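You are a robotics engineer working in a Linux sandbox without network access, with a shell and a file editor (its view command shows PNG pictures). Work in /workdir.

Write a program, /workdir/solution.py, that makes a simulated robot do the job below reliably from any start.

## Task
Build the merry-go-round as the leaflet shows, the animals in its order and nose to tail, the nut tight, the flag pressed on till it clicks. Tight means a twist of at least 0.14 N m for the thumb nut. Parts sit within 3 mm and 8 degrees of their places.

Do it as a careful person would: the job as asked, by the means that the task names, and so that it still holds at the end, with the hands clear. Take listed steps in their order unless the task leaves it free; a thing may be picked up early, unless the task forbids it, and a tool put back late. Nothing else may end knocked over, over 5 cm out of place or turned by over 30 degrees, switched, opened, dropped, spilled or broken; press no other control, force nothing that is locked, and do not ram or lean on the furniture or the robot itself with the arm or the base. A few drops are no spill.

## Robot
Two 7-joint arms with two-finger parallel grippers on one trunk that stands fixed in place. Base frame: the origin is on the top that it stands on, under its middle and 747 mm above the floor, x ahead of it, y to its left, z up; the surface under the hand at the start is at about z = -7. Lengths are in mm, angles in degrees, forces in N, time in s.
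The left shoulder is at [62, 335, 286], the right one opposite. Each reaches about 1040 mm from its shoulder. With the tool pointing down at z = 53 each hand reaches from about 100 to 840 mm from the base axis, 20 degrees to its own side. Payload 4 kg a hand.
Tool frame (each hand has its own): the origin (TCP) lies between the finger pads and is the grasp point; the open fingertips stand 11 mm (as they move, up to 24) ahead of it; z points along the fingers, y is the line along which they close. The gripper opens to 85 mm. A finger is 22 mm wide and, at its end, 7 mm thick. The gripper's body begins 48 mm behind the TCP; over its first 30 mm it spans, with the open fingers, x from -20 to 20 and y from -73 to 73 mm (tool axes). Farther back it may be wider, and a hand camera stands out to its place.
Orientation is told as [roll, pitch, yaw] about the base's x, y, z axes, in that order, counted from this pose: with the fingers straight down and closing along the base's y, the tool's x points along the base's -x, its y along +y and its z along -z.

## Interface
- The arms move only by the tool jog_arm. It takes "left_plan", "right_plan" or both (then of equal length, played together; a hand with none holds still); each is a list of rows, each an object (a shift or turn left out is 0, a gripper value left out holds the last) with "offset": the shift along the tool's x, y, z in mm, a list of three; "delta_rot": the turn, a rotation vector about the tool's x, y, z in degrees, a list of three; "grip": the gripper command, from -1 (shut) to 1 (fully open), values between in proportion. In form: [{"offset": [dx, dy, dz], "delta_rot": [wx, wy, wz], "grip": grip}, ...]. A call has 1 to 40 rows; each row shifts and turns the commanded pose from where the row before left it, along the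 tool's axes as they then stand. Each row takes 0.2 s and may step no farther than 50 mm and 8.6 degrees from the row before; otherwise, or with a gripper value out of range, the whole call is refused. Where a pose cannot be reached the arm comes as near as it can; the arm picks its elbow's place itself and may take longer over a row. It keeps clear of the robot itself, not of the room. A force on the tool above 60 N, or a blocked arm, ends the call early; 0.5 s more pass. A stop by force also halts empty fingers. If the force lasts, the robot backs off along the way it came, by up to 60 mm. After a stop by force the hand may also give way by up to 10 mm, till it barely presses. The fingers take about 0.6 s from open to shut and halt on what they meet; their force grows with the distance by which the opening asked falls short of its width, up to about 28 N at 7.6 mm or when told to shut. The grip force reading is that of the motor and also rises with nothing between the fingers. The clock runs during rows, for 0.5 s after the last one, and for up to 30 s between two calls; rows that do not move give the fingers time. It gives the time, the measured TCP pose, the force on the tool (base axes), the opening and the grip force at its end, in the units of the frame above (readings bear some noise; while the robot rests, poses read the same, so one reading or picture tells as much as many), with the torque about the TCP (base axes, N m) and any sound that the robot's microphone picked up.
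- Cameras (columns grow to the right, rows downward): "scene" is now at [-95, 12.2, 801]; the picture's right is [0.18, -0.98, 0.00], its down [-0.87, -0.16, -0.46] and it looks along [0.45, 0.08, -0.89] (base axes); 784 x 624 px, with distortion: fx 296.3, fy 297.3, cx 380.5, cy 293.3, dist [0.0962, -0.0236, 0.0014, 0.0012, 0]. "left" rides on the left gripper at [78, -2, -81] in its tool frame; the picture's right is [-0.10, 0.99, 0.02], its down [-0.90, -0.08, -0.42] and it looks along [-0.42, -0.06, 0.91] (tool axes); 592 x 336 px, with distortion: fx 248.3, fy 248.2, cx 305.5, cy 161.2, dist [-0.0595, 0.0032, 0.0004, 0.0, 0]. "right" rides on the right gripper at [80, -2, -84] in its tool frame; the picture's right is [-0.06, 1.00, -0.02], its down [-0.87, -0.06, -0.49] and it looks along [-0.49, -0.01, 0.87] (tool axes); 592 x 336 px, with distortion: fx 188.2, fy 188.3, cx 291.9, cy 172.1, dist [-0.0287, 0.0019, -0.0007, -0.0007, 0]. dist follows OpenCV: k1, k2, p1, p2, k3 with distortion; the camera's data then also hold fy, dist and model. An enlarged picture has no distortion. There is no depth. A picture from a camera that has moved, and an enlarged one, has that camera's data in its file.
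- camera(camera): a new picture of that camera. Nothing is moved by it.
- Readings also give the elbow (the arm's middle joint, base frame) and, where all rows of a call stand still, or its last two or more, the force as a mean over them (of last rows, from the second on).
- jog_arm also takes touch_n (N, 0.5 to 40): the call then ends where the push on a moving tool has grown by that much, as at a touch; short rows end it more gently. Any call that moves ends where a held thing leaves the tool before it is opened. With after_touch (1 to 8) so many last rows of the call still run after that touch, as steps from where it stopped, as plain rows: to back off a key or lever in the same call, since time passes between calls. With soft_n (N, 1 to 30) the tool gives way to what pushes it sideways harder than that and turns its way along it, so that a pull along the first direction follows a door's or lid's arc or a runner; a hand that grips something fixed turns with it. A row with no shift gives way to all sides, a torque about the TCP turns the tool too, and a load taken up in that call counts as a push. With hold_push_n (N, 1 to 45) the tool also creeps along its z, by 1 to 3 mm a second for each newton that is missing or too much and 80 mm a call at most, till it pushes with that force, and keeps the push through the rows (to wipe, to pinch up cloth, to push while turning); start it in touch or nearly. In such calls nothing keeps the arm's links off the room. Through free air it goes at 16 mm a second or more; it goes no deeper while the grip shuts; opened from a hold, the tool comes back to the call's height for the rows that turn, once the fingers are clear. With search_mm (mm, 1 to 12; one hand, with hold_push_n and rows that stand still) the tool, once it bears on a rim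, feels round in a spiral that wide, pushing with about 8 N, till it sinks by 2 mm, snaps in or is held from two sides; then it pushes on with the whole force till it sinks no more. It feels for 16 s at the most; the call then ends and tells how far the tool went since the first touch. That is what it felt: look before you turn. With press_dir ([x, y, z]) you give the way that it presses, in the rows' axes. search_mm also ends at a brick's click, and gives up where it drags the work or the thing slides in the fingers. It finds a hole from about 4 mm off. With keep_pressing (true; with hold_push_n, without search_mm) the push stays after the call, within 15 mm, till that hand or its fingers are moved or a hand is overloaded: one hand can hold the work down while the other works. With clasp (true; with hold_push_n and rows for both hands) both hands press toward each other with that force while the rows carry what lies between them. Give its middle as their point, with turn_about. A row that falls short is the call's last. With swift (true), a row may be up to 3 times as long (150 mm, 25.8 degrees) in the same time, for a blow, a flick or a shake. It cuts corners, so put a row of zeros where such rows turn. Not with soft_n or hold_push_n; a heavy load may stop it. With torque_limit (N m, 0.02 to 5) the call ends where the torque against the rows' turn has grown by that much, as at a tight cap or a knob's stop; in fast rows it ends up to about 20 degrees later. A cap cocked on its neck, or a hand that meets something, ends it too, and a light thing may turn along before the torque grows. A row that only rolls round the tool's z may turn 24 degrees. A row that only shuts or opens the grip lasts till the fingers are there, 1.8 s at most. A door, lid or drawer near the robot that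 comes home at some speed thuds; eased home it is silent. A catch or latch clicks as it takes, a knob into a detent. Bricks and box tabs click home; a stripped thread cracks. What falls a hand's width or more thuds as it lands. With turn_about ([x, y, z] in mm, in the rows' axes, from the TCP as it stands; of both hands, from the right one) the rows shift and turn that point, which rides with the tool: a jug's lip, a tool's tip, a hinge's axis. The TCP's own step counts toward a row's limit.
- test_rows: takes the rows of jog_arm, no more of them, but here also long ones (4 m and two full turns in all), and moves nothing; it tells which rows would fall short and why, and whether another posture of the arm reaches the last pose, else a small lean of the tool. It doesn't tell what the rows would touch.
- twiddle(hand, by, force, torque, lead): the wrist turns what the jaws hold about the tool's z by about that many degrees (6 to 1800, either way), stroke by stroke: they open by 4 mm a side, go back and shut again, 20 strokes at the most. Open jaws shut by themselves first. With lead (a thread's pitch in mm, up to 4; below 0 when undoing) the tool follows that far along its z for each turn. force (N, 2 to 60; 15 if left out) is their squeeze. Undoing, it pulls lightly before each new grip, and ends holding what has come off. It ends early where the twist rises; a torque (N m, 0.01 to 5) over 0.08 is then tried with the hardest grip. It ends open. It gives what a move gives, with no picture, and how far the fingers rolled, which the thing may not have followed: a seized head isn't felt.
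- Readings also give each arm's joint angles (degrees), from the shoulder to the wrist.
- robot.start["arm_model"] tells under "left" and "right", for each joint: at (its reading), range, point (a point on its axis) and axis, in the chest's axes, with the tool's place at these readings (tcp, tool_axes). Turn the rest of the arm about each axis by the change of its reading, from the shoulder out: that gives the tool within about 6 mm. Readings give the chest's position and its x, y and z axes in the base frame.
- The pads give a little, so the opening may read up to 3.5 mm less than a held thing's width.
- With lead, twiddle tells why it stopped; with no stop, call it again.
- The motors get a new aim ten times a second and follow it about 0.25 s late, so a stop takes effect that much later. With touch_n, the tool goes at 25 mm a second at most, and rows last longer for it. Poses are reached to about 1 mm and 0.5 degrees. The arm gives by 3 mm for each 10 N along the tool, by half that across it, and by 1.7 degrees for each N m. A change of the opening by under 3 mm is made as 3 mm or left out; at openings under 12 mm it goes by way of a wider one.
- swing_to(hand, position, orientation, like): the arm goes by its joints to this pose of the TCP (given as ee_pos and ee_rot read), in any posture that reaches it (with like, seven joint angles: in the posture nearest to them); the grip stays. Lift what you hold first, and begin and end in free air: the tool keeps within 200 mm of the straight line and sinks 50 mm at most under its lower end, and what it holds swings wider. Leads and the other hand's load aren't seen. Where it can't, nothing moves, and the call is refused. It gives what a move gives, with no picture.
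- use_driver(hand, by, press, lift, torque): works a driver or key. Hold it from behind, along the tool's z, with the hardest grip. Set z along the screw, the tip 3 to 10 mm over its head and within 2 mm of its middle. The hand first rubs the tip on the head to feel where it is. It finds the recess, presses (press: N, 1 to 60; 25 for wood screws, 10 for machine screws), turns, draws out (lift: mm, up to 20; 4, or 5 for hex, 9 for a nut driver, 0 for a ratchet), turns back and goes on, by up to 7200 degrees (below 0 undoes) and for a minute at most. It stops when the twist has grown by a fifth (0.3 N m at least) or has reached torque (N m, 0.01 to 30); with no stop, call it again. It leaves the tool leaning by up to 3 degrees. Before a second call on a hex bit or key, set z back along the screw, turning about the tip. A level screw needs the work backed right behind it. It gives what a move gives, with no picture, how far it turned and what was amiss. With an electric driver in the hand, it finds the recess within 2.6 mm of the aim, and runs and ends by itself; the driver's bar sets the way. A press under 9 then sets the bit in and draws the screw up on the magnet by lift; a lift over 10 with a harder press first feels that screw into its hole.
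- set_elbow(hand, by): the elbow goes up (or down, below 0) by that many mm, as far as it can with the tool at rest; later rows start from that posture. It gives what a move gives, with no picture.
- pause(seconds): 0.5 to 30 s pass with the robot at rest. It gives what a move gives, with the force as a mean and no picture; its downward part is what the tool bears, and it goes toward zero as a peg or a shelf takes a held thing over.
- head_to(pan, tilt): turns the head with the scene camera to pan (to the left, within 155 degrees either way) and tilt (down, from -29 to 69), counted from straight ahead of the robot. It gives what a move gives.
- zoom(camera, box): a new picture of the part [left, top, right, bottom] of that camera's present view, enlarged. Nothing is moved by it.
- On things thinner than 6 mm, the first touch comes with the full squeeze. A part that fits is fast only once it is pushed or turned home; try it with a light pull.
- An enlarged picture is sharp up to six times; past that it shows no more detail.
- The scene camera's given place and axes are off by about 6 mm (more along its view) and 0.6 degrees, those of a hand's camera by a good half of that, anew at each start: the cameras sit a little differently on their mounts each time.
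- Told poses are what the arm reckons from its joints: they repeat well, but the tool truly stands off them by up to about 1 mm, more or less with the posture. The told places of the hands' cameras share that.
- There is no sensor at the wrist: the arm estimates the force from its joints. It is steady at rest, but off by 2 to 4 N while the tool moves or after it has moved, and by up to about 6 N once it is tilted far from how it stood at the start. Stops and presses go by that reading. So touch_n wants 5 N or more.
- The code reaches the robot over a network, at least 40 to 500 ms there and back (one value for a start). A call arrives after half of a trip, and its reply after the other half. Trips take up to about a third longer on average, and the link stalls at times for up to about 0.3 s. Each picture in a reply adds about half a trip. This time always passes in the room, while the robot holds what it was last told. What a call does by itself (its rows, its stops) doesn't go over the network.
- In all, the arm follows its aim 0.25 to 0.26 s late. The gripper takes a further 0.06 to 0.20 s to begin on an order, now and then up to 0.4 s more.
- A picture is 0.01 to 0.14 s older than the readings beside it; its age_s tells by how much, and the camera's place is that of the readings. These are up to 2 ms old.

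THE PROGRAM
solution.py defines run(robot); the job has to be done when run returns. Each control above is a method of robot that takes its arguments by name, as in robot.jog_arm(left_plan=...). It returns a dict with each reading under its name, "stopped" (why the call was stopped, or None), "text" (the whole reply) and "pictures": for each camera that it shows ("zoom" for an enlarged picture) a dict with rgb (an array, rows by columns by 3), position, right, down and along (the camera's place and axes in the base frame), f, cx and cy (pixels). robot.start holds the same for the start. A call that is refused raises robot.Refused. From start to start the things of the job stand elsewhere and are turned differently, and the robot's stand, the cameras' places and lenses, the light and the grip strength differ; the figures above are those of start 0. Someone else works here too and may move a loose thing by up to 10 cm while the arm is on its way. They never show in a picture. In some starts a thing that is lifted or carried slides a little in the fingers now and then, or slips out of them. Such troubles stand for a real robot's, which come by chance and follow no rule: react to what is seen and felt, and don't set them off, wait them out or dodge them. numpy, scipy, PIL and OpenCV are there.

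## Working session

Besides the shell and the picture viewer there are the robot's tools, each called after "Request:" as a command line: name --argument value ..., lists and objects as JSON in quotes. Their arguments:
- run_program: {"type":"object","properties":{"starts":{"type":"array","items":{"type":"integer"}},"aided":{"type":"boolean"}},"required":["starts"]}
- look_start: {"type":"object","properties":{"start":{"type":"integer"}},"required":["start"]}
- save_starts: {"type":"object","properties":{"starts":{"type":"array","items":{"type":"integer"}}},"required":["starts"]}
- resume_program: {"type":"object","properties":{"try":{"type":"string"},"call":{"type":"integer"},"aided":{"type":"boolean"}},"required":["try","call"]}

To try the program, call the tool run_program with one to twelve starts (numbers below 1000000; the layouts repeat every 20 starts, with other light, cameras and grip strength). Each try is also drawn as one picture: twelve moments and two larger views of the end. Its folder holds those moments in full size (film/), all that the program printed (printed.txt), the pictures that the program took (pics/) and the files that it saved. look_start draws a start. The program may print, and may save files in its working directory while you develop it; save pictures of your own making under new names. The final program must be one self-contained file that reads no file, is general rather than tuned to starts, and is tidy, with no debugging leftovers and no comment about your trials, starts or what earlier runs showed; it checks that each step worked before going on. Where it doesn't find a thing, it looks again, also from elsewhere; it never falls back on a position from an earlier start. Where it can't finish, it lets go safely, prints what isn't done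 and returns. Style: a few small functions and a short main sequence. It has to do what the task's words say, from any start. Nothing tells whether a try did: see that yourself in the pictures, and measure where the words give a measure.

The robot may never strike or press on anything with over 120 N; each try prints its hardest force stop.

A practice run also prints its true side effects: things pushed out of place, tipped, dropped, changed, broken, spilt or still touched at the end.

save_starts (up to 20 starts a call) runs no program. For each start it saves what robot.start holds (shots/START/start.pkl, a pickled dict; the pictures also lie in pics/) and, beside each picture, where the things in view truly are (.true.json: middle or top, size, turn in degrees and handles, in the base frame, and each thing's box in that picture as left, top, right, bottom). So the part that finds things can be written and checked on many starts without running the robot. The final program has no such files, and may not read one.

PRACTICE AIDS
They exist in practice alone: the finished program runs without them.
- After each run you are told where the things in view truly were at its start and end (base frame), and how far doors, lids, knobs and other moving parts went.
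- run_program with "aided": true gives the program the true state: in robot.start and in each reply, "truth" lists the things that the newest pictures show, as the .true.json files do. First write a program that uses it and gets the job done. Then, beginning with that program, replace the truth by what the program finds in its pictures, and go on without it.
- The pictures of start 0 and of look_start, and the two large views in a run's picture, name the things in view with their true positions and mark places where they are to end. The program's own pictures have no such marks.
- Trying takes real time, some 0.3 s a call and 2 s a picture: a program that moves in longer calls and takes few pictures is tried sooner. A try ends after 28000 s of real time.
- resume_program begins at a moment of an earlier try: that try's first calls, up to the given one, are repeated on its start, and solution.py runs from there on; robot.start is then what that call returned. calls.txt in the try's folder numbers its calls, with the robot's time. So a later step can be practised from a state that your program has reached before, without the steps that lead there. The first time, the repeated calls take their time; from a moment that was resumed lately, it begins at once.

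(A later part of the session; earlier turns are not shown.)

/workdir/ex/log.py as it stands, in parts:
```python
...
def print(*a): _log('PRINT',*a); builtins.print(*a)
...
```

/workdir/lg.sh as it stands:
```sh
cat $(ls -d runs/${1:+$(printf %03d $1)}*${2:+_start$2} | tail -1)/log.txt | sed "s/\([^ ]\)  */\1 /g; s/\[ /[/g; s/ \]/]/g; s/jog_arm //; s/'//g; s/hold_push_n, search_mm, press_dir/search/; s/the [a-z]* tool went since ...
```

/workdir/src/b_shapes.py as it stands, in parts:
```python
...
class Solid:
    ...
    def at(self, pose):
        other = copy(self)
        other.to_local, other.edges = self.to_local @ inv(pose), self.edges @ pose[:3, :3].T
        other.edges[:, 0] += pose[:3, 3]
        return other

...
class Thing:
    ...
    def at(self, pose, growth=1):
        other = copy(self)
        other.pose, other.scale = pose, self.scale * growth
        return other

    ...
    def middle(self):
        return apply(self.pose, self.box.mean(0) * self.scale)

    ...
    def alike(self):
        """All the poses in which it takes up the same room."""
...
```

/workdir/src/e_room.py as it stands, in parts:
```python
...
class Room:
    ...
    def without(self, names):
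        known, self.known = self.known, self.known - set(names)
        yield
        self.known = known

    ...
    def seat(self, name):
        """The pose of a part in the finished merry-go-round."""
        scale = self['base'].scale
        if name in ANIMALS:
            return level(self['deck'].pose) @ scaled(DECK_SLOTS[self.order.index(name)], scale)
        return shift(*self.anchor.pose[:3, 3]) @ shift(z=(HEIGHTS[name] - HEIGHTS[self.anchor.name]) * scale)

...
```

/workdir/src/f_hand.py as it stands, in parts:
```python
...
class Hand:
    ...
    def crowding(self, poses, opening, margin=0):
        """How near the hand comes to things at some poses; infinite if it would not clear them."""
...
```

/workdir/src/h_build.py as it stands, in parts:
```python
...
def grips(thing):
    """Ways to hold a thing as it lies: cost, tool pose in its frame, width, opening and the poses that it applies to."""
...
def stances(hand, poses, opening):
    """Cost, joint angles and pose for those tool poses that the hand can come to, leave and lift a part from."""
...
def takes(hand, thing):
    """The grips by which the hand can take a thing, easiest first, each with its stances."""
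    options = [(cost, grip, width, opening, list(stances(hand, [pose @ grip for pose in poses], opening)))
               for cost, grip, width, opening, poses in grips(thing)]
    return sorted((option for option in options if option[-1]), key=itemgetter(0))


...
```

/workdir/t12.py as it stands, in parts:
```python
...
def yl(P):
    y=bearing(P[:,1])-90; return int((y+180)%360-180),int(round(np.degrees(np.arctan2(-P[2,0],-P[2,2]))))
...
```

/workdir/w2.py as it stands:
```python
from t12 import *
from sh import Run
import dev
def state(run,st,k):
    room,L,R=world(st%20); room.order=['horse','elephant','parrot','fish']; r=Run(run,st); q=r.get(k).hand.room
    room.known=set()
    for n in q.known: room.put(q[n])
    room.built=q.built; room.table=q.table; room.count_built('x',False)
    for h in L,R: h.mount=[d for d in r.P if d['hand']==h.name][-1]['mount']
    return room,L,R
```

Request:
run_program --starts '[8,9,10,11,12,14,16,17,18,2]' --aided true

```text
start 8: the program ran to its end; ended at 1787 s after 961 calls; force stops 0; side effects: none; picture: runs/037_start8/film.png
truly, at the start (base frame, mm): merry-go-round base middle [267.0, -17.0, 82.0], turned -83.0 degrees; round deck middle [311.0, 179.0, 21.0], turned 75.0 degrees; cone roof middle [298.0, 363.0, 23.0], turned -161.0 degrees; wooden horse middle [404.0, -201.0, 36.0], turned -168.0 degrees; wooden elephant middle [436.0, -343.0, 32.0], turned 12.0 degrees; wooden parrot middle [388.0, -130.0, 34.0], turned 12.0 degrees; wooden fish middle [419.0, -272.0, 34.0], turned -168.0 degrees; brass collar middle [393.0, -446.0, 3.0], turned 106.0 degrees; wooden column middle [314.0, -210.0, 36.0], turned 160.0 degrees; thumb nut middle [310.0, -431.0, 5.0], turned 108.0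 degrees; wooden flag middle [221.0, -190.0, 5.0], turned -133.0 degrees; leaflet middle [546.0, 35.0, 131.0], turned -83.0 degrees; printed napkin middle [621.0, -376.0, 31.0], its own corners [[655.0, -348.0, 6.0], [645.0, -447.0, 12.0], [536.0, -336.0, 43.0], [606.0, -293.0, -2.0]], 18% lying open; plywood rack middle [371.0, -245.0, 5.0], turned -78.0 degrees
truly, at the end (base frame, mm): merry-go-round base middle [264.0, -20.0, 82.0], turned -83.0 degrees; round deck middle [264.0, -20.0, 44.0], turned 95.0 degrees; cone roof middle [265.0, -20.0, 121.0], turned -153.0 degrees; wooden horse middle [259.0, 32.0, 63.0], turned -175.0 degrees; wooden elephant middle [212.0, -27.0, 59.0], turned -85.0 degrees; wooden parrot middle [267.0, -71.0, 61.0], turned 6.0 degrees; wooden fish middle [316.0, -16.0, 61.0], turned 95.0 degrees; brass collar middle [265.0, -20.0, 24.0], turned 40.0 degrees; thumb nut middle [264.0, -20.0, 154.0], turned 81.0 degrees; wooden flag middle [221.0, -190.0, 5.0], turned -133.0 degrees; plywood rack middle [370.0, -245.0, 6.0], turned -78.0 degrees; plywood board middle [291.0, 267.0, 2.0], turned -80.0 degrees; yellow t-shirt middle [514.0, 426.0, 34.0], its own corners (two of the hem, then the upper outer ends) [[593.0, 439.0, 4.0], [522.0, 423.0, 4.0], [454.0, 517.0, 4.0], [578.0, 356.0, 4.0]], the middle of its top edge [428.0, 438.0, 7.0], 20% lying open; plastic tub middle [516.0, 435.0, 46.0], turned -83.0 degrees; leaflet middle [546.0, 35.0, 131.0], turned -83.0 degrees
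Trying again: the nut slipped out of the fingers.
Trying again: not found: nut.
Trying again: not found: nut.
CRASH ing.size.max() / 2 + 18, blinds)
           ~~~~~~~~~~~~^^^^^^^^^^^^^^^^^^^^^^^^^^^^^^^^^^^^^^^^^^^^^^^^^
  File "solution.py", line 1472, in _picture
    if len(_P)>340: raise SystemError('too many pictures')
                    ^^^^^^^^^^^^^^^^^^^^^^^^^^^^^^^^^^^^^^
SystemError: too many pictures

start 9: the program ran to its end; ended at 631 s after 354 calls; force stops 0; side effects: none; picture: runs/037_start9/film.png
truly, at the start (base frame, mm): merry-go-round base middle [258.0, 95.0, 75.0], turned -97.0 degrees; round deck middle [227.0, 518.0, 15.0], turned 46.0 degrees; cone roof middle [317.0, 320.0, 17.0], turned -144.0 degrees; wooden horse middle [375.0, -137.0, 29.0], turned 171.0 degrees; wooden elephant middle [385.0, -66.0, 26.0], turned 171.0 degrees; wooden parrot middle [363.0, -208.0, 28.0], turned -9.0 degrees; wooden fish middle [354.0, -280.0, 28.0], turned 171.0 degrees; brass collar middle [341.0, -43.0, 12.0], turned 57.0 degrees; wooden column middle [289.0, -102.0, 29.0], turned -59.0 degrees; thumb nut middle [224.0, -317.0, -1.0], turned -175.0 degrees; wooden flag middle [203.0, -238.0, -1.0], turned 103.0 degrees; leaflet middle [539.0, 74.0, 125.0], turned -89.0 degrees; plywood rack middle [329.0, -166.0, 0.0], turned -99.0 degrees; printed napkin middle [578.0, -311.0, 25.0], its own corners [[614.0, -287.0, 0.0], [596.0, -384.0, 6.0], [496.0, -265.0, 37.0], [569.0, -228.0, -7.0]], 18% lying open; plywood board middle [296.0, 375.0, -4.0], turned -87.0 degrees; yellow t-shirt middle [534.0, 495.0, 28.0], its own corners (two of the hem, then the upper outer ends) [[613.0, 503.0, -2.0], [541.0, 492.0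, -2.0], [481.0, 592.0, -3.0], [592.0, 421.0, -3.0]], the middle of its top edge [449.0, 515.0, 1.0], 20% lying open
truly, at the end (base frame, mm): merry-go-round base middle [258.0, 95.0, 75.0], turned -97.0 degrees; round deck middle [227.0, 518.0, 15.0], turned 46.0 degrees; cone roof middle [317.0, 320.0, 17.0], turned -144.0 degrees; wooden horse middle [375.0, -137.0, 29.0], turned 171.0 degrees; wooden elephant middle [385.0, -66.0, 26.0], turned 171.0 degrees; wooden parrot middle [363.0, -208.0, 28.0], turned -9.0 degrees; brass collar middle [415.0, -163.0, 6.0], turned 125.0 degrees; wooden column middle [289.0, -102.0, 29.0], turned -59.0 degrees; wooden flag middle [203.0, -238.0, -1.0], turned 103.0 degrees; plywood rack middle [329.0, -166.0, 0.0], turned -99.0 degrees; plywood board middle [296.0, 375.0, -4.0], turned -87.0 degrees; yellow t-shirt middle [534.0, 495.0, 28.0], its own corners (two of the hem, then the upper outer ends) [[613.0, 503.0, -2.0], [541.0, 492.0, -2.0], [481.0, 592.0, -3.0], [592.0, 421.0, -3.0]], the middle of its top edge [449.0, 515.0, 1.0], 20% lying open; plastic tub middle [537.0, 505.0, 35.0], turned -88.0 degrees; printed napkin middle [578.0, -311.0, 25.0], its own corners [[614.0, -287.0, 0.0], [596.0, -384.0, 6.0], [496.0, -265.0, 37.0], [569.0, -228.0, -7.0]], 18% lying open; leaflet middle [539.0, 74.0, 125.0], turned -89.0 degrees
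Not done: mount collar, mount deck, mount horse, mount elephant, mount parrot, mount fish, mount column, mount horse, mount elephant, mount parrot, mount fish, mount roof, mount nut, tighten nut, mount flag, press flag

start 10: the program ran to its end; ended at 1704 s after 848 calls; force stops 0; side effects: none; picture: runs/037_start10/film.png
truly, at the start (base frame, mm): merry-go-round base middle [266.0, -11.0, 77.0], turned -76.0 degrees; round deck middle [261.0, 181.0, 18.0], turned -75.0 degrees; cone roof middle [233.0, 393.0, 20.0], turned 57.0 degrees; wooden horse middle [375.0, -233.0, 32.0], turned 8.0 degrees; wooden elephant middle [363.0, -163.0, 29.0], turned -170.0 degrees; wooden parrot middle [395.0, -372.0, 31.0], turned -175.0 degrees; wooden fish middle [385.0, -302.0, 31.0], turned 8.0 degrees; brass collar middle [243.0, -333.0, 1.0], turned 113.0 degrees; wooden column middle [286.0, -251.0, 32.0], turned 99.0 degrees; thumb nut middle [283.0, -382.0, 17.0], turned -27.0 degrees; wooden flag middle [188.0, -222.0, 8.0], turned 29.0 degrees; leaflet middle [554.0, -13.0, 129.0], turned -87.0 degrees; printed napkin middle [589.0, -418.0, 29.0], its own corners [[625.0, -393.0, 4.0], [608.0, -490.0, 10.0], [508.0, -371.0, 41.0], [581.0, -334.0, -4.0]], 18% lying open; plywood rack middle [340.0, -273.0, 3.0], turned -82.0 degrees; yellow t-shirt middle [547.0, 389.0, 32.0], its own corners (two of the hem, then the upper outer ends) [[626.0, 397.0, 2.0], [554.0, 386.0, 1.0], [494.0, 486.0, 1.0], [604.0, 315.0, 1.0]], the middle of its top edge [462.0, 409.0, 5.0], 20% lying open; plastic tub middle [549.0, 399.0, 40.0], turned -88.0 degrees
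truly, at the end (base frame, mm): merry-go-round base middle [266.0, -11.0, 77.0], turned -76.0 degrees; round deck middle [266.0, -11.0, 40.0], turned -157.0 degrees; cone roof middle [267.0, -11.0, 115.0], turned 88.0 degrees; wooden horse middle [312.0, 9.0, 58.0], turned 112.0 degrees; wooden elephant middle [244.0, 35.0, 55.0], turned -157.0 degrees; wooden parrot middle [219.0, -29.0, 57.0], turned -67.0 degrees; wooden fish middle [285.0, -57.0, 57.0], turned 23.0 degrees; thumb nut middle [266.0, -11.0, 138.0], turned -20.0 degrees; wooden flag middle [261.0, -12.0, 170.0], turned -168.0 degrees; plywood rack middle [340.0, -273.0, 3.0], turned -82.0 degrees; plywood board middle [304.0, 273.0, 0.0], turned -89.0 degrees; yellow t-shirt middle [547.0, 389.0, 32.0], its own corners (two of the hem, then the upper outer ends) [[626.0, 397.0, 2.0], [554.0, 386.0, 1.0], [494.0, 486.0, 1.0], [604.0, 315.0, 1.0]], the middle of its top edge [462.0, 409.0, 5.0], 20% lying open; plastic tub middle [549.0, 399.0, 40.0], turned -88.0 degrees; printed napkin middle [589.0, -418.0, 29.0], its own corners [[625.0, -393.0, 4.0], [608.0, -490.0, 10.0], [508.0, -371.0, 41.0], [581.0, -334.0, -4.0]], 18% lying open; leaflet middle [554.0, -13.0, 129.0], turned -87.0 degrees
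All done.

start 11: the program ran to its end; ended at 1793 s after 907 calls; force stops 0; side effects: none; picture: runs/037_start11/film.png
truly, at the start (base frame, mm): merry-go-round base middle [257.0, -89.0, 66.0], turned -99.0 degrees; round deck middle [335.0, 155.0, 11.0], turned 132.0 degrees; cone roof middle [245.0, 347.0, 13.0], turned 57.0 degrees; wooden horse middle [372.0, -300.0, 24.0], turned -2.0 degrees; wooden elephant middle [369.0, -234.0, 22.0], turned -180.0 degrees; wooden parrot middle [371.0, -366.0, 23.0], turned 0.0 degrees; wooden fish middle [373.0, -432.0, 23.0], turned 177.0 degrees; brass collar middle [427.0, -131.0, -5.0], turned -15.0 degrees; wooden column middle [290.0, -324.0, 24.0], turned 177.0 degrees; thumb nut middle [205.0, -424.0, -3.0], turned 99.0 degrees; wooden flag middle [212.0, -235.0, 0.0], turned 138.0 degrees; leaflet middle [565.0, -53.0, 123.0], turned -88.0 degrees; printed napkin middle [592.0, -475.0, 23.0], its own corners [[629.0, -451.0, -2.0], [609.0, -548.0, 4.0], [512.0, -426.0, 35.0], [586.0, -391.0, -9.0]], 18% lying open; plywood rack middle [334.0, -333.0, -3.0], turned -90.0 degrees; plywood board middle [333.0, 226.0, -6.0], turned -89.0 degrees
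truly, at the end (base frame, mm): merry-go-round base middle [257.0, -89.0, 66.0], turned -98.0 degrees; round deck middle [257.0, -88.0, 32.0], turned 65.0 degrees; cone roof middle [257.0, -88.0, 102.0], turned 95.0 degrees; wooden horse middle [214.0, -69.0, 49.0], turned -116.0 degrees; wooden elephant middle [239.0, -132.0, 46.0], turned -25.0 degrees; wooden parrot middle [299.0, -109.0, 48.0], turned 64.0 degrees; wooden fish middle [278.0, -46.0, 48.0], turned 155.0 degrees; brass collar middle [257.0, -88.0, 14.0], turned -177.0 degrees; wooden column middle [257.0, -88.0, 66.0], turned -177.0 degrees; thumb nut middle [257.0, -89.0, 124.0], turned -152.0 degrees; wooden flag middle [254.0, -93.0, 154.0], turned -127.0 degrees; plywood board middle [333.0, 226.0, -6.0], turned -89.0 degrees; plywood rack middle [333.0, -333.0, -3.0], turned -90.0 degrees; yellow t-shirt middle [571.0, 333.0, 26.0], its own corners (two of the hem, then the upper outer ends) [[650.0, 339.0, -4.0], [578.0, 330.0, -4.0], [521.0, 431.0, -5.0], [627.0, 257.0, -5.0]], the middle of its top edge [487.0, 355.0, -1.0], 20% lying open; printed napkin middle [592.0, -475.0, 23.0], its own corners [[629.0, -451.0, -2.0], [609.0, -548.0, 4.0], [512.0, -426.0, 35.0], [586.0, -391.0, -9.0]], 18% lying open; plastic tub middle [574.0, 343.0, 34.0], turned -89.0 degrees
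All done.

start 12: the program ran to its end; ended at 492 s after 206 calls; force stops 0; side effects: none; picture: runs/037_start12/film.png
truly, at the start (base frame, mm): merry-go-round base middle [280.0, 71.0, 81.0], turned -86.0 degrees; round deck middle [349.0, 458.0, 17.0], turned 91.0 degrees; cone roof middle [341.0, 264.0, 20.0], turned 111.0 degrees; wooden horse middle [392.0, -224.0, 33.0], turned -175.0 degrees; wooden elephant middle [387.0, -74.0, 30.0], turned -179.0 degrees; wooden parrot middle [396.0, -299.0, 32.0], turned 175.0 degrees; wooden fish middle [392.0, -149.0, 32.0], turned -179.0 degrees; brass collar middle [419.0, -119.0, 15.0], turned 6.0 degrees; wooden column middle [304.0, -134.0, 33.0], turned -131.0 degrees; thumb nut middle [366.0, -358.0, 2.0], turned -174.0 degrees; wooden flag middle [431.0, -67.0, 9.0], turned -99.0 degrees; leaflet middle [574.0, 78.0, 127.0], turned -89.0 degrees; printed napkin middle [606.0, -329.0, 27.0], its own corners [[643.0, -305.0, 2.0], [623.0, -402.0, 8.0], [525.0, -281.0, 39.0], [599.0, -245.0, -5.0]], 18% lying open; plywood board middle [361.0, 357.0, -1.0], turned -86.0 degrees; plywood rack middle [350.0, -187.0, 2.0], turned -89.0 degrees; yellow t-shirt middle [578.0, 478.0, 31.0], its own corners (two of the hem, then the upper outer ends) [[657.0, 485.0, 0.0], [585.0, 475.0, 0.0], [527.0, 576.0, 0.0], [634.0, 403.0, 0.0]], the middle of its top edge [494.0, 500.0, 4.0], 20% lying open
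truly, at the end (base frame, mm): merry-go-round base middle [280.0, 71.0, 81.0], turned -86.0 degrees; round deck middle [349.0, 458.0, 17.0], turned 91.0 degrees; cone roof middle [341.0, 264.0, 20.0], turned 111.0 degrees; wooden horse middle [391.0, -223.0, 33.0], turned -174.0 degrees; wooden elephant middle [386.0, -73.0, 30.0], turned -179.0 degrees; wooden parrot middle [395.0, -298.0, 32.0], turned 175.0 degrees; wooden fish middle [390.0, -148.0, 32.0], turned -179.0 degrees; brass collar middle [446.0, -98.0, 0.0], turned 2.0 degrees; wooden column middle [302.0, -134.0, 33.0], turned -130.0 degrees; thumb nut middle [366.0, -358.0, 2.0], turned -174.0 degrees; wooden flag middle [430.0, -67.0, 9.0], turned -100.0 degrees; plywood rack middle [349.0, -187.0, 2.0], turned -89.0 degrees; plywood board middle [361.0, 357.0, -1.0], turned -86.0 degrees; yellow t-shirt middle [578.0, 478.0, 31.0], its own corners (two of the hem, then the upper outer ends) [[657.0, 485.0, 0.0], [585.0, 475.0, 0.0], [527.0, 576.0, 0.0], [634.0, 403.0, 0.0]], the middle of its top edge [494.0, 500.0, 4.0], 20% lying open; plastic tub middle [581.0, 488.0, 41.0], turned -89.0 degrees; printed napkin middle [606.0, -329.0, 27.0], its own corners [[643.0, -305.0, 2.0], [623.0, -402.0, 8.0], [525.0, -281.0, 39.0], [599.0, -245.0, -5.0]], 18% lying open
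Trying again: the collar cannot be taken as it lies.
Trying again: the collar cannot be taken as it lies.
Trying again: the collar cannot be taken as it lies.
Trying again: the collar cannot be taken as it lies.
Trying again: the collar cannot be taken as it lies.
Trying again: the collar cannot be taken as it lies.
Trying again: the collar cannot be taken as it lies.
Not done: mount collar, mount deck, mount horse, mount elephant, mount parrot, mount fish, mount column, mount horse, mount elephant, mount parrot, mount fish, mount roof, mount nut, tighten nut, mount flag, press flag

start 14: the program ran to its end; ended at 1154 s after 549 calls; force stops 0; side effects: none; picture: runs/037_start14/film.png
truly, at the start (base frame, mm): merry-go-round base middle [244.0, 65.0, 67.0], turned -58.0 degrees; round deck middle [225.0, 473.0, 12.0], turned -134.0 degrees; cone roof middle [256.0, 244.0, 14.0], turned -146.0 degrees; wooden horse middle [323.0, -223.0, 24.0], turned -178.0 degrees; wooden elephant middle [327.0, -289.0, 22.0], turned 2.0 degrees; wooden parrot middle [318.0, -90.0, 23.0], turned 2.0 degrees; wooden fish middle [321.0, -157.0, 23.0], turned 4.0 degrees; wooden column middle [232.0, -136.0, 24.0], turned -117.0 degrees; wooden flag middle [416.0, -222.0, 1.0], turned -163.0 degrees; leaflet middle [506.0, 65.0, 123.0], turned -78.0 degrees; printed napkin middle [552.0, -340.0, 23.0], its own corners [[588.0, -315.0, -2.0], [572.0, -412.0, 4.0], [470.0, -295.0, 35.0], [543.0, -256.0, -9.0]], 18% lying open; plywood board middle [253.0, 335.0, -6.0], turned -85.0 degrees; plywood rack middle [284.0, -191.0, -3.0], turned -88.0 degrees
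truly, at the end (base frame, mm): merry-go-round base middle [244.0, 65.0, 67.0], turned -58.0 degrees; round deck middle [244.0, 65.0, 32.0], turned -175.0 degrees; cone roof middle [256.0, 244.0, 14.0], turned -146.0 degrees; wooden horse middle [239.0, 112.0, 49.0], turned -174.0 degrees; wooden elephant middle [197.0, 58.0, 46.0], turned -85.0 degrees; wooden parrot middle [155.0, -31.0, -5.0], turned -50.0 degrees; wooden fish middle [321.0, -157.0, 23.0], turned 4.0 degrees; wooden column middle [232.0, -136.0, 24.0], turned -117.0 degrees; thumb nut middle [145.0, -114.0, -3.0], turned -134.0 degrees; wooden flag middle [416.0, -222.0, 1.0], turned -163.0 degrees; plywood rack middle [284.0, -191.0, -3.0], turned -88.0 degrees; plywood board middle [253.0, 336.0, -6.0], turned -85.0 degrees; yellow t-shirt middle [498.0, 466.0, 26.0], its own corners (two of the hem, then the upper outer ends) [[577.0, 475.0, -4.0], [505.0, 463.0, -5.0], [444.0, 562.0, -5.0], [557.0, 393.0, -5.0]], the middle of its top edge [413.0, 485.0, -1.0], 20% lying open; plastic tub middle [501.0, 476.0, 33.0], turned -87.0 degrees; printed napkin middle [552.0, -340.0, 23.0], its own corners [[588.0, -315.0, -2.0], [572.0, -412.0, 4.0], [470.0, -295.0, 35.0], [543.0, -256.0, -9.0]], 18% lying open; leaflet middle [506.0, 65.0, 123.0], turned -78.0 degrees
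Not done: mount parrot, mount fish, mount column, mount horse, mount elephant, mount parrot, mount fish, mount roof, mount nut, tighten nut, mount flag, press flag

start 16: the program ran to its end; ended at 1757 s after 794 calls; force stops 0; side effects: none; picture: runs/037_start16/film.png
truly, at the start (base frame, mm): merry-go-round base middle [311.0, 65.0, 69.0], turned -103.0 degrees; round deck middle [344.0, 232.0, 12.0], turned 96.0 degrees; cone roof middle [362.0, 424.0, 14.0], turned -126.0 degrees; wooden horse middle [387.0, -178.0, 25.0], turned 4.0 degrees; wooden elephant middle [380.0, -110.0, 22.0], turned -176.0 degrees; wooden parrot middle [391.0, -245.0, 24.0], turned -176.0 degrees; wooden fish middle [396.0, -313.0, 24.0], turned -176.0 degrees; brass collar middle [228.0, -170.0, -5.0], turned -101.0 degrees; wooden column middle [312.0, -159.0, 25.0], turned -40.0 degrees; thumb nut middle [319.0, -409.0, -3.0], turned -15.0 degrees; wooden flag middle [279.0, -367.0, -3.0], turned 58.0 degrees; printed napkin middle [588.0, -359.0, 23.0], its own corners [[626.0, -336.0, -2.0], [602.0, -432.0, 4.0], [510.0, -307.0, 35.0], [585.0, -274.0, -9.0]], 18% lying open; leaflet middle [565.0, 70.0, 123.0], turned -96.0 degrees; plywood rack middle [350.0, -214.0, -3.0], turned -86.0 degrees; plywood board middle [353.0, 327.0, -6.0], turned -96.0 degrees
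truly, at the end (base frame, mm): merry-go-round base middle [311.0, 65.0, 69.0], turned -103.0 degrees; round deck middle [311.0, 64.0, 33.0], turned -15.0 degrees; cone roof middle [311.0, 65.0, 105.0], turned -163.0 degrees; wooden horse middle [264.0, 77.0, 51.0], turned -105.0 degrees; wooden elephant middle [301.0, 17.0, 48.0], turned -15.0 degrees; wooden parrot middle [357.0, 51.0, 49.0], turned 75.0 degrees; wooden fish middle [324.0, 111.0, 49.0], turned 165.0 degrees; brass collar middle [312.0, 65.0, 15.0], turned 125.0 degrees; wooden column middle [311.0, 65.0, 68.0], turned -52.0 degrees; thumb nut middle [311.0, 65.0, 128.0], turned -140.0 degrees; wooden flag middle [305.0, 65.0, 159.0], turned 179.0 degrees; plywood rack middle [350.0, -214.0, -3.0], turned -86.0 degrees; plywood board middle [353.0, 327.0, -6.0], turned -96.0 degrees; yellow t-shirt middle [597.0, 449.0, 26.0], its own corners (two of the hem, then the upper outer ends) [[676.0, 452.0, -4.0], [604.0, 446.0, -4.0], [550.0, 549.0, -5.0], [650.0, 371.0, -5.0]], the middle of its top edge [514.0, 474.0, -1.0], 20% lying open; printed napkin middle [588.0, -359.0, 23.0], its own corners [[626.0, -336.0, -2.0], [602.0, -432.0, 4.0], [510.0, -307.0, 35.0], [585.0, -274.0, -9.0]], 18% lying open; plastic tub middle [601.0, 459.0, 33.0], turned -91.0 degrees
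All done.

start 17: the program ran to its end; ended at 1923 s after 920 calls; force stops 0; side effects: none; picture: runs/037_start17/film.png
truly, at the start (base frame, mm): merry-go-round base middle [259.0, 101.0, 86.0], turned -84.0 degrees; round deck middle [274.0, 265.0, 22.0], turned 180.0 degrees; cone roof middle [252.0, 580.0, 22.0], turned -180.0 degrees; wooden horse middle [377.0, -119.0, 38.0], turned -175.0 degrees; wooden elephant middle [368.0, -43.0, 35.0], turned -173.0 degrees; wooden parrot middle [384.0, -194.0, 37.0], turned 5.0 degrees; wooden fish middle [393.0, -270.0, 36.0], turned -175.0 degrees; brass collar middle [191.0, -349.0, 4.0], turned 81.0 degrees; wooden column middle [310.0, -115.0, 38.0], turned 125.0 degrees; thumb nut middle [191.0, -69.0, 6.0], turned 163.0 degrees; wooden flag middle [325.0, -5.0, 14.0], turned 34.0 degrees; leaflet middle [552.0, 102.0, 132.0], turned -88.0 degrees; plywood board middle [302.0, 395.0, 3.0], turned -85.0 degrees; yellow t-shirt middle [520.0, 527.0, 35.0], its own corners (two of the hem, then the upper outer ends) [[599.0, 538.0, 4.0], [528.0, 524.0, 4.0], [463.0, 620.0, 4.0], [582.0, 455.0, 4.0]], the middle of its top edge [435.0, 542.0, 8.0], 20% lying open; plastic tub middle [523.0, 536.0, 42.0], turned -85.0 degrees; plywood rack middle [338.0, -160.0, 7.0], turned -85.0 degrees
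truly, at the end (base frame, mm): merry-go-round base middle [259.0, 101.0, 86.0], turned -84.0 degrees; round deck middle [259.0, 101.0, 47.0], turned -41.0 degrees; cone roof middle [259.0, 101.0, 127.0], turned 121.0 degrees; wooden horse middle [218.0, 136.0, 66.0], turned -131.0 degrees; wooden elephant middle [226.0, 58.0, 63.0], turned -41.0 degrees; wooden parrot middle [299.0, 64.0, 65.0], turned 48.0 degrees; wooden column middle [260.0, 101.0, 86.0], turned 117.0 degrees; thumb nut middle [259.0, 101.0, 152.0], turned 108.0 degrees; wooden flag middle [351.0, 17.0, 8.0], turned 58.0 degrees; plywood rack middle [345.0, -151.0, 7.0], turned -87.0 degrees; plywood board middle [302.0, 395.0, 3.0], turned -85.0 degrees; yellow t-shirt middle [520.0, 527.0, 35.0], its own corners (two of the hem, then the upper outer ends) [[599.0, 538.0, 4.0], [528.0, 524.0, 4.0], [463.0, 620.0, 4.0], [582.0, 455.0, 4.0]], the middle of its top edge [435.0, 542.0, 8.0], 20% lying open; plastic tub middle [523.0, 536.0, 42.0], turned -85.0 degrees; printed napkin middle [602.0, -277.0, 32.0], its own corners [[637.0, -251.0, 6.0], [624.0, -349.0, 13.0], [518.0, -235.0, 43.0], [590.0, -194.0, -1.0]], 18% lying open; leaflet middle [552.0, 102.0, 132.0], turned -88.0 degrees
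Trying again: the fingers met something on their way to the flag.
Trying again: the fingers met something on their way to the flag.
Trying again: the fingers met something on their way to the flag.
Trying again: the fingers met something on their way to the flag.
Trying again: the fingers met something on their way to the flag.
Trying again: the fingers met something on their way to the flag.
Not done: mount flag, press flag

start 18: the program ran to its end; ended at 661 s after 351 calls; force stops 1, the hardest at 66 N; side effects: none; picture: runs/037_start18/film.png
truly, at the start (base frame, mm): merry-go-round base middle [270.0, 47.0, 69.0], turned -91.0 degrees; round deck middle [382.0, 241.0, 13.0], turned -92.0 degrees; cone roof middle [350.0, 405.0, 15.0], turned -13.0 degrees; wooden horse middle [338.0, -231.0, 26.0], turned 3.0 degrees; wooden elephant middle [323.0, -96.0, 23.0], turned -175.0 degrees; wooden parrot middle [344.0, -299.0, 25.0], turned -175.0 degrees; wooden fish middle [331.0, -164.0, 25.0], turned -175.0 degrees; brass collar middle [232.0, -176.0, 10.0], turned -71.0 degrees; wooden column middle [264.0, -165.0, 26.0], turned -76.0 degrees; thumb nut middle [121.0, -139.0, -3.0], turned 12.0 degrees; wooden flag middle [396.0, -391.0, -2.0], turned 44.0 degrees; printed napkin middle [540.0, -394.0, 24.0], its own corners [[579.0, -375.0, -1.0], [546.0, -468.0, 5.0], [466.0, -335.0, 36.0], [545.0, -309.0, -9.0]], 18% lying open; leaflet middle [572.0, 10.0, 124.0], turned -98.0 degrees; plywood rack middle [296.0, -201.0, -2.0], turned -85.0 degrees; plywood board middle [374.0, 324.0, -5.0], turned -88.0 degrees; yellow t-shirt middle [625.0, 410.0, 27.0], its own corners (two of the hem, then the upper outer ends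) [[704.0, 405.0, -3.0], [632.0, 405.0, -3.0], [588.0, 513.0, -3.0], [670.0, 327.0, -3.0]], the middle of its top edge [544.0, 443.0, 0.0], 20% lying open
truly, at the end (base frame, mm): merry-go-round base middle [270.0, 47.0, 69.0], turned -91.0 degrees; round deck middle [382.0, 241.0, 13.0], turned -92.0 degrees; cone roof middle [350.0, 405.0, 15.0], turned -13.0 degrees; wooden horse middle [320.0, -241.0, 26.0], turned 2.0 degrees; wooden elephant middle [311.0, -105.0, 23.0], turned -178.0 degrees; wooden parrot middle [322.0, -309.0, 25.0], turned -177.0 degrees; wooden fish middle [316.0, -179.0, 25.0], turned -178.0 degrees; brass collar middle [276.0, -253.0, 10.0], turned -63.0 degrees; wooden column middle [259.0, -156.0, 15.0], turned -15.0 degrees; thumb nut middle [121.0, -139.0, -3.0], turned 12.0 degrees; wooden flag middle [396.0, -391.0, -2.0], turned 44.0 degrees; plywood board middle [374.0, 324.0, -5.0], turned -88.0 degrees; plywood rack middle [278.0, -208.0, -2.0], turned -88.0 degrees; printed napkin middle [540.0, -394.0, 24.0], its own corners [[579.0, -375.0, -1.0], [546.0, -468.0, 5.0], [466.0, -335.0, 36.0], [545.0, -309.0, -9.0]], 18% lying open; yellow t-shirt middle [625.0, 410.0, 27.0], its own corners (two of the hem, then the upper outer ends) [[704.0, 405.0, -3.0], [632.0, 405.0, -3.0], [588.0, 513.0, -3.0], [670.0, 327.0, -3.0]], the middle of its top edge [544.0, 443.0, 0.0], 20% lying open; plastic tub middle [629.0, 419.0, 40.0], turned -97.0 degrees
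Trying again: the right hand was stopped on its way.
Trying again: the collar is no longer where it was.
Trying again: the views of the collar do not agree.
Trying again: the collar is no longer where it was.
Trying again: the collar is no longer where it was.
Not done: mount collar, mount deck, mount horse, mount elephant, mount parrot, mount fish, mount column, mount horse, mount elephant, mount parrot, mount fish, mount roof, mount nut, tighten nut, mount flag, press flag

start 2: the program ran to its end; ended at 1718 s after 888 calls; force stops 0; side effects: none; picture: runs/037_start2/film.png
truly, at the start (base frame, mm): merry-go-round base middle [263.0, -149.0, 74.0], turned -85.0 degrees; round deck middle [291.0, 57.0, 18.0], turned -149.0 degrees; cone roof middle [258.0, 238.0, 20.0], turned 25.0 degrees; wooden horse middle [364.0, -415.0, 31.0], turned 178.0 degrees; wooden elephant middle [365.0, -280.0, 28.0], turned 180.0 degrees; wooden parrot middle [362.0, -483.0, 30.0], turned 178.0 degrees; wooden fish middle [365.0, -348.0, 30.0], turned 178.0 degrees; brass collar middle [121.0, -263.0, 1.0], turned 1.0 degrees; wooden column middle [275.0, -324.0, 31.0], turned 100.0 degrees; thumb nut middle [57.0, -428.0, 3.0], turned 122.0 degrees; wooden flag middle [413.0, -383.0, 3.0], turned -3.0 degrees; leaflet middle [539.0, -147.0, 129.0], turned -87.0 degrees; printed napkin middle [572.0, -541.0, 29.0], its own corners [[608.0, -517.0, 4.0], [591.0, -614.0, 10.0], [490.0, -495.0, 41.0], [564.0, -457.0, -3.0]], 18% lying open; plywood board middle [309.0, 130.0, 1.0], turned -83.0 degrees; plywood rack middle [326.0, -380.0, 3.0], turned -92.0 degrees; yellow t-shirt middle [528.0, 266.0, 33.0], its own corners (two of the hem,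 then the upper outer ends) [[607.0, 273.0, 2.0], [536.0, 262.0, 2.0], [475.0, 362.0, 2.0], [586.0, 191.0, 2.0]], the middle of its top edge [444.0, 285.0, 6.0], 20% lying open
truly, at the end (base frame, mm): merry-go-round base middle [264.0, -149.0, 74.0], turned -85.0 degrees; round deck middle [263.0, -149.0, 39.0], turned 83.0 degrees; cone roof middle [263.0, -149.0, 110.0], turned 23.0 degrees; wooden horse middle [258.0, -196.0, 56.0], turned -8.0 degrees; wooden elephant middle [311.0, -152.0, 53.0], turned 82.0 degrees; wooden parrot middle [271.0, -101.0, 55.0], turned 172.0 degrees; wooden fish middle [215.0, -142.0, 55.0], turned -97.0 degrees; wooden column middle [263.0, -148.0, 74.0], turned 116.0 degrees; thumb nut middle [264.0, -149.0, 133.0], turned -151.0 degrees; wooden flag middle [258.0, -150.0, 164.0], turned -161.0 degrees; plywood board middle [309.0, 130.0, 1.0], turned -83.0 degrees; plywood rack middle [325.0, -380.0, 3.0], turned -92.0 degrees; yellow t-shirt middle [528.0, 266.0, 33.0], its own corners (two of the hem, then the upper outer ends) [[607.0, 273.0, 2.0], [536.0, 262.0, 2.0], [475.0, 362.0, 2.0], [586.0, 191.0, 2.0]], the middle of its top edge [444.0, 285.0, 6.0], 20% lying open; plastic tub middle [531.0, 275.0, 45.0], turned -88.0 degrees; printed napkin middle [572.0, -541.0, 29.0], its own corners [[608.0, -517.0, 4.0], [591.0, -614.0, 10.0], [490.0, -495.0, 41.0], [564.0, -457.0, -3.0]], 18% lying open; leaflet middle [539.0, -147.0, 129.0], turned -87.0 degrees
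All done.
```

```bash
cd /workdir; for s in 9 18; do echo "== $s"; bash lg.sh 37 $s | grep -v "is_seated\|calibrate\|note_tub\|read_leaf" | head -34 | cut -c1-150; done
```

```text
== 9
216 locate collar p47 0.96 [341 -43.4 13.5] y5 t1.3 err[0 -0.4 1.5] y57 t0
243 glance collar True p48 0.95 d[-0.1 -0.2 -0] y5.3
249 #140 [touch_n] [341.8 -43.6 35.8] F [-0.4 -1.4 -0.9] w 40.7 
250 pick collar (-21, -15) w26.0 [-4.9 0.1 21.9]
256 glance rack True p49 0.71 d[0.7 1 0] y-9.2
261 check_hold p50 own0.91 both0.91>0.91/1 fix0.86[-0.9 0.3 0] d[0.2 -0.6 -0.5 0.2 -0.5 -0] [294.6 -167 46.1] y18 t0.5 err[-0.4 -1 0.1] y69 t1
261 glance rack True p53 0.65 d[-1.9 -0.3 0] y-9.2
274 #161 [touch_n] [292.5 -165.8 35.8] F [-1.1 -0.2 2.8] w 26.0 : TOUCH
274 lower True (-9, -14)
276 place rack
285 locate collar p55 0.95 [292.2 -166.4 12.9] y-2 t0.3 err[0.2 -1.4 0.9] y69 t0
301 glance collar True p56 0.95 d[-0.5 0.6 -0] y-2.4
307 #177 [touch_n] [291.1 -166.4 46.5] F [-0.5 1.5 0] w 0.0 
309 #178 [touch_n] [291.2 -166.2 42.4] F [-1.2 0.2 0.7] w 0.0 : TOUCH
312 #179 [hold_push_n, press_dir] [325.1 -165.8 42.3] F [-2.5 0.8 5.4] w 0.0 
314 stroke collar right (-160, 7) (-160, 7) 2
314 drag collar True (-160, 7)
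333 locate collar p61 0.97 [325.7 -165.1 13.1] y1 t1.1 err[-0.3 -1.1 1.1] y68 t0
352 glance collar True p62 0.89 d[-0.8 0 -0] y0.8
358 #203 [touch_n] [324.4 -165.9 46] F [0.6 -0.1 0.6] w 0.0 
361 #204 [touch_n] [324.9 -165.2 41.2] F [-2.2 0.4 0] w 0.0 : TOUCH
363 #205 [hold_push_n, press_dir] [359.4 -165.4 41.1] F [-1.9 0.9 5.7] w 0.0 
365 stroke collar right (-120, 0) (-120, 0) 2
365 drag collar True (-119, 0)
387 locate collar p67 0.93 [358.8 -165.6 14.3] y4 t0.2 err[-1.2 -0.6 2.3] y68 t0
402 glance collar True p68 0.92 d[0.1 0.9 -0] y4.1
408 #231 [touch_n] [358.4 -164.4 35.7] F [-0.5 -0.2 0.4] w 40.7 
409 pick collar (-82, -7) w26.7 [-3.1 0.5 21.1]
416 glance rack True p69 0.74 d[1.7 0.7 0] y-9.1
420 check_hold p70 own0.84 both0.85>0.86/1 fix0.86[-0.9 0.3 0] d[-0.9 -0.3 -0.9 0.4 0.1 0] [293.2 -166.3 45.5] y77 t0.6 err[-0.8 -1.3 0.5] y141 t0
420 glance rack True p73 0.68 d[-2.7 -0.8 0] y-9.2
434 #253 [touch_n] [290.3 -165.7 35.6] F [-1.5 2.7 0.9] w 26.7 : TOUCH
434 lower True (-9, -6)
436 place rack
== 18
225 locate collar p51 0.72 [233.3 -174.7 8.4] y-0 t6.0 err[1.3 1.3 -1.6] y-71 t0
241 glance collar True p52 0.75 d[-0.4 -1.8 0] y-0.3
247 #141 [touch_n] [228.9 -173.9 42.8] F [-0.4 -2 0.5] w 0.0 
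249 #142 [touch_n] [229.1 -173.3 40.1] F [0.5 -1.5 2.5] w 0.0 : TOUCH
252 #143 [hold_push_n, press_dir] [255.8 -194.8 39.9] F [-1.9 0.9 6.6] w 0.0 
253 stroke collar right (-140, 14) (-140, 14) 2
253 drag collar True (-140, 14)
277 locate collar p56 0.86 [247.4 -188.7 8.8] y-2 t0.6 err[-0.6 -0.7 -1.2] y-70 t0
294 #164 [] [261.4 -166.5 66.6] F [0.1 -1 1.3] w 56.0 stops so far: 1, the hardest at 66 N : the force on the tool passed its limit at 66 N (the readi
294 travel TROUBLE the right hand was stopped on its way
294 pick TROUBLE the right hand was stopped on its way
294 PRINT Trying again: the right hand was stopped on its way.
342 locate collar p68 0.71 [230.2 -173.8 -0] y0 t3.9 err[3.2 -9.8 -10] y-73 t0
357 glance collar False p69 0.07 d[0 0 0] y0.1
357 stroke TROUBLE the collar is no longer where it was
357 drag TROUBLE the collar is no longer where it was
357 PRINT Trying again: the collar is no longer where it was.
389 locate TROUBLE the views of the collar do not agree
389 PRINT Trying again: the views of the collar do not agree.
425 locate collar p79 0.96 [227 -163.3 9.3] y1 t0.3 err[-0 0.7 -0.7] y-73 t0
461 glance collar False p80 0.12 d[0 0 0] y0.5
461 pick TROUBLE the collar is no longer where it was
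461 PRINT Trying again: the collar is no longer where it was.
479 locate collar p83 0.77 [223.1 -184.3 7.4] y3 t4.3 err[1.1 -1.3 -2.6] y-73 t0
522 glance collar True p84 0.97 d[-0.3 2 0] y2.8
528 #259 [touch_n] [225.2 -180.8 30.6] F [0.4 -1.9 -0.2] w 39.6 stops so far: 1, the hardest at 66 N
529 pick collar (15, -25) w25.2 [-7.7 -0.5 22.9]
536 glance rack False p85 0.46 d[-0.1 0 -0] y5.0
542 glance rack True p88 0.80 d[0.7 0.3 0] y2.6
547 check_hold p89 own0.96 both0.96>0.96/1 fix0.87[-0.9 0.5 -0.3] d[-1.2 0.9 2.2 -0.6 3.4 -0] [239.3 -121.8 40.7] y-10 t3.5 err[-0.7 0.2 -0.3] y-85 t4
547 glance rack True p92 0.95 d[-0.6 -0 0] y2.6
561 #288 [touch_n] [244 -123 31.6] F [1.1 -1.2 1.1] w 25.2 stops so far: 1, the hardest at 66 N : TOUCH
561 lower True (2, -26)
563 place rack
```

```bash
cd /workdir && cat > t34.py <<'EOF'
from w2 import *
run,st,k=map(int,sys.argv[1:4]); n=sys.argv[4]
room,L,R=state(run,st,k); t=room[n]; print(t.middle,t.scale,room['base'].middle,{m:room[m].middle.round().tolist() for m in room.known if norm(room[m].middle-t.middle)<130})
seats=t.at(room.seat(n)).alike()
for h in R,L:
    t0=time.time(); O=takes(h,t); print(h.name,'picks',time.time()-t0,sorted((yl(o[4][0][2])[1],len(o[4])) for o in O if o[3]-o[2]>10))
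    with room.without([n]): print(' places',sorted((yl(seats[0]@g)[1],len(S),sum(h.crowding([s[2]],w)<np.inf for s in S).item()) for c,g,w,op,P in grips(t) if P and op-w>10 for S in [list(stances(h,[s@g for s in seats],op))] if S))
EOF
python t34.py 37 9 56 collar; python t34.py 37 18 52 collar;  X='set_elbow\|swing_to' bash lg.sh 37 18 | awk '$1>=140 && $1<=330' | grep "spot\|look\|#164" | cut -c1-250
```

```text
[ 292.23 -166.38   12.86] 1.0313662960752936 [258.02  94.98  75.86] {'rack': [328.0, -172.0, 4.0], 'column': [287.0, -101.0, 28.0], 'horse': [374.0, -139.0, 31.0], 'flag': [200.0, -237.0, -3.0], 'collar': [292.0, -166.0, 13.0], 'fish': [352.0, -280.0, 29.0], 'parrot': [362.0, -209.0, 28.0]}
right picks 3.1903209686279297 []
 places [(-56, 1, 1), (-50, 3, 3), (36, 6, 6), (43, 5, 5), (50, 1, 1)]
left picks 3.009474277496338 []
 places [(-56, 1, 1), (-50, 2, 2), (36, 6, 6), (43, 5, 5), (50, 2, 2)]
[ 233.32 -174.66    8.37] 0.9739383294496106 [270.32  45.82  68.73] {'nut': [121.0, -141.0, -3.0], 'elephant': [326.0, -99.0, 23.0], 'collar': [233.0, -175.0, 8.0], 'rack': [298.0, -203.0, -3.0], 'column': [264.0, -165.0, 21.0], 'horse': [340.0, -233.0, 26.0], 'fish': [333.0, -165.0, 22.0]}
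right picks 2.0760726928710938 []
 places [(-50, 2, 2), (-43, 5, 5), (36, 7, 7), (43, 3, 3), (50, 1, 1)]
left picks 2.660733222961426 []
 places [(-56, 2, 2), (-50, 3, 3), (-43, 5, 5), (36, 6, 6), (43, 5, 5), (50, 3, 3)]
142 look base (-20, -40) p26 0.92 [268.9 48.5 68.8] y1 t0.2 err[-1.1 1.5 -0.2] y-91 t0
147 look base (-20, 0) p27 0.84 [269.6 48.1 68.2] y-1 t0.2 err[-0.4 1.1 -0.8] y-91 t0
153 look base (79, -40) p28 0.91 [269.2 45.2 69.2] y0 t0.1 err[-0.8 -1.8 0.2] y-91 t0
162 spot r deck p30 0.93 [384.2 241 9.1] y-2 t0.4 err[2.2 -0 -3.9] y-92 t0
162 spot r roof p32 0.50 NO
162 spot r rack p33 0.84 [298.1 -202.6 -3] y5 t0.7 err[2.1 -1.6 -1] y-85 t0
162 spot r column p34 0.97 [263.7 -165.3 20.5] y1 t1.6 err[-0.3 -0.3 -5.5] y-76 t0
162 spot r elephant p35 0.85 [325.6 -99 23.3] y-176 t0.4 err[2.6 -3 0.3] y-175 t0
162 spot r parrot p36 0.93 [344.7 -299.6 19.5] y-179 t4.4 err[0.7 -0.6 -5.5] y-175 t0
162 spot r fish p37 0.89 [332.7 -165.2 22.4] y-175 t0.5 err[1.7 -1.2 -2.6] y-175 t0
162 spot r horse p40 0.85 [339.9 -233.4 25.6] y3 t0.2 err[1.9 -2.4 -0.4] y3 t0
162 spot r collar p41 0.97 [233 -177.4 6.4] y0 t0.3 err[1 -1.4 -3.6] y-71 t0
162 spot r nut p42 0.50 NO
162 spot r flag p45 0.51 [397.9 -393.3 -3.2] y44 t95.8 err[1.9 -2.3 -1.2] y44 t96
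203 spot l roof p47 0.98 [350.4 405 13.8] y0 t0.2 err[0.4 0 -1.2] y-13 t0
203 spot l nut p48 0.97 [121 -141.2 -2.9] y-0 t0.3 err[0 -2.2 0.1] y12 t0
213 look collar (159, 15) p49 0.96 [232.4 -177.9 8.8] y-1 t0.4 err[0.4 -1.9 -1.2] y-71 t0
219 look collar (-99, 15) p50 0.93 [234.2 -175.4 8.9] y-0 t0.1 err[2.2 0.6 -1.1] y-71 t0
225 look collar (-19, 0) p51 0.93 [232.9 -174.5 9.2] y-0 t0.2 err[0.9 1.5 -0.8] y-71 t0
256 look collar (-99, 15) p53 0.94 [250 -187.2 9.7] y-30 t0.6 err[2 0.8 -0.3] y-70 t0
262 look collar (179, 15) p54 0.93 [249.3 -172.3 7.7] y-0 t2.0 err[1.3 15.7 -2.3] y-70 t0
270 look collar (80, 0) p55 0.96 [247.4 -189 9.6] y0 t0.3 err[-0.6 -1 -0.4] y-70 t0
277 look collar (119, 30) p56 0.94 [246.5 -188.8 8.2] y-1 t0.2 err[-1.5 -0.8 -1.8] y-70 t0
294 #164 [] [261.4 -166.5 66.6] F [0.1 -1 1.3] w 56.0 stops so far: 1, the hardest at 66 N : the force on the tool passed its limit at 66 N (the readings are from after the stop)
299 spot r collar p62 0.54 [227.5 -165.7 7.8] y-1 t0.1 err[0.5 -1.7 -2.2] y-73 t0
324 spot r collar p65 0.97 [228.1 -165 6.7] y-1 t0.6 err[1.1 -1 -3.3] y-73 t0
```

```bash
cd /workdir && bash lg.sh 37 14 | awk '/is_seated elephant True/{f=1} f' | grep -v "glance\|is_seated" | head -32 | cut -c1-150; echo == 17;  X='set_elbow\|swing_to' bash lg.sh 37 17 | grep "spot r rack"; bash lg.sh 37 17 | awk '/locate flag/{f=1} f' | grep -v "is_seated\|TROUBLE" | head -14 | cut -c1-150; for s in 8 9 10 11 12 14 16 2; do X='set_elbow\|swing_to' bash lg.sh 37 $s | grep "spot . rack" | head -1 | cut -d' ' -f6-; done
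```

```text
660 locate parrot p96 0.84 [317.5 -90.5 24.5] y2 t0.4 err[-0.5 -0.5 1.5] y2 t0
712 #341 [touch_n] [281.9 105.4 56.7] F [0.5 1.2 -0.6] w 0.0 
716 #342 [touch_n] [281.7 105.4 50.2] F [0.4 0.2 0.5] w 0.0 : TOUCH
724 #343 [hold_push_n, press_dir] [245 7.8 50] F [2 -0.6 5.5] w 0.0 
727 stroke deck right (20, 0) (-115, 0) 11
745 locate deck p99 0.81 [244 64.4 49.2] y94 t0.2 err[-1 -0.6 17.2] y-176 t0
774 #366 [touch_n] [336.1 -90.1 44.9] F [0.7 1.3 -0.9] w 23.9 
775 pick parrot (2, -22) w9.5 [9.2 -0.1 25.9]
786 check_hold p102 own0.89 both0.59>0.65/2 fix0.21[0.4 -0.3 0.3] d[-2.8 -0.1 -2.1 0.3 8.2 -0.2] [247.6 15.6 75.5] y4 t8.2 err[-0.4 -0.4 -1.5] y5 t0
809 #389 [touch_n] [261.7 18.4 78.2] F [-0.1 0.3 -0.3] w 9.5 : TOUCH
809 lower False (4, -14)
822 check_hold p107 own0.90 both0.66>0.66/2 fix0.21[0.5 -0.2 0.1] d[-0.2 0.3 0.1 0.5 -0 0.4] [247.8 16.6 79.7] y6 t0.3 err[-0.2 -1.4 -1.3] y6 t8
841 #410 [touch_n] [262 18.4 78.1] F [1 0.5 -0.8] w 9.5 : TOUCH
841 lower True (5, -14)
844 place deck
895 locate parrot p119 0.86 [110.7 -15 -3.6] y-50 t90.1 err[-0.3 -1 1.4] y-50 t90
912 #439 [touch_n] [115.8 -15.7 30.2] F [-0.2 0.2 -0.8] w 0.0 
915 #440 [touch_n] [116.2 -15.2 26.3] F [0 0.6 1.4] w 0.0 : TOUCH
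917 #441 [hold_push_n, press_dir] [148.2 -26.9 25.9] F [-2.6 1.4 7.4] w 0.0 
920 stroke parrot right (180, 29) (180, 29) 2
920 drag parrot True (-179, 29)
930 locate parrot p122 0.90 [141.8 -26.1 -3] y-50 t90.4 err[-0.2 -1.1 2] y-50 t90
949 #455 [touch_n] [142.1 -27.6 30.9] F [-0.2 0.2 -0.6] w 0.0 
952 #456 [touch_n] [142.2 -27.5 25.5] F [-0.5 1 0.3] w 0.0 : TOUCH
955 #457 [hold_push_n, press_dir] [126 -55.9 25.4] F [2.8 1.9 7] w 0.0 
957 stroke parrot right (180, 14) (180, 14) 2
957 drag parrot True (179, 14)
974 locate parrot p129 0.90 [125.8 -55.4 -3.3] y-50 t90.6 err[-0.2 -0.4 1.7] y-50 t90
990 #475 [touch_n] [128 -56.8 31.9] F [2.3 0 -0.2] w 0.0 
992 #476 [touch_n] [127.9 -56 25.9] F [0.5 -0.7 -1.4] w 0.0 : TOUCH
995 #477 [hold_push_n, press_dir] [154.7 -33.9 26.2] F [-1.6 -0.9 5] w 0.0 
998 stroke parrot right (-160, 22) (-160, 22) 2
== 17
166 spot r rack p33 0.93 [339 -166.5 7.5] y5 t2.3
1496 locate flag p174 0.77 [325.3 -4.8 14.4] y33 t71.9 err[0.3 0.2 0.4] y34 t72
1524 glance flag True p175 0.66 d[0.2 -0.1 -0] y33.2
1530 #730 [touch_n] [332.5 -24.2 52.5] F [0.5 -0.5 1.9] w 0.0 
1533 #731 [touch_n] [332.2 -24 42.8] F [1.5 -1.1 2.5] w 0.0 
1535 #732 [hold_push_n, press_dir] [359 -1.5 39.9] F [-1.6 -2.7 5.4] w 0.0 
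1536 stroke flag right (120, 0) (120, 0) 2
1536 drag flag True (119, 0)
1548 locate flag p177 0.72 [336.9 6.7 13] y36 t72.9 err[-0.1 -0.3 -1] y37 t73
1573 glance flag True p178 0.69 d[-0.1 -0.2 0] y36.7
1579 #752 [touch_n] [328.2 6.6 39.8] F [1.5 -0.3 1.3] w 26.0 : TOUCH
1579 PRINT Trying again: the fingers met something on their way to the flag.
1600 locate flag p180 0.76 [339.3 6.8 12.8] y41 t72.2 err[0.3 -0.2 -0.2] y41 t72
1624 glance flag True p181 0.64 d[-0.8 -0.5 -0] y41.2
1630 #777 [touch_n] [324.6 11.6 39.4] F [0.8 -0.8 1.6] w 34.1 : TOUCH
0.97 [370.7 -244.5 5.4] y12 t0.3 err[-0.3 0.5 0.4] y-78 t0
0.82 [329.1 -172.5 4.4] y-9 t1.7 err[0.1 -6.5 4.4] y-99 t0
0.88 [340.4 -272.2 2.1] y8 t0.3 err[0.4 0.8 -0.9] y-82 t0
0.95 [334.7 -333.1 -3.5] y0 t0.1 err[0.7 -0.1 -0.5] y-90 t0
0.91 [349.2 -186 1] y1 t0.3 err[-0.8 1 -1] y-89 t0
0.84 [283.1 -190.9 -2.1] y2 t0.3 err[-0.9 0.1 0.9] y-88 t0
0.96 [349.7 -213.7 -4.5] y3 t0.2 err[-0.3 0.3 -1.5] y-86 t0
0.96 [325.9 -380.1 2.9] y-2 t0.2 err[-0.1 -0.1 -0.1] y-92 t0
```

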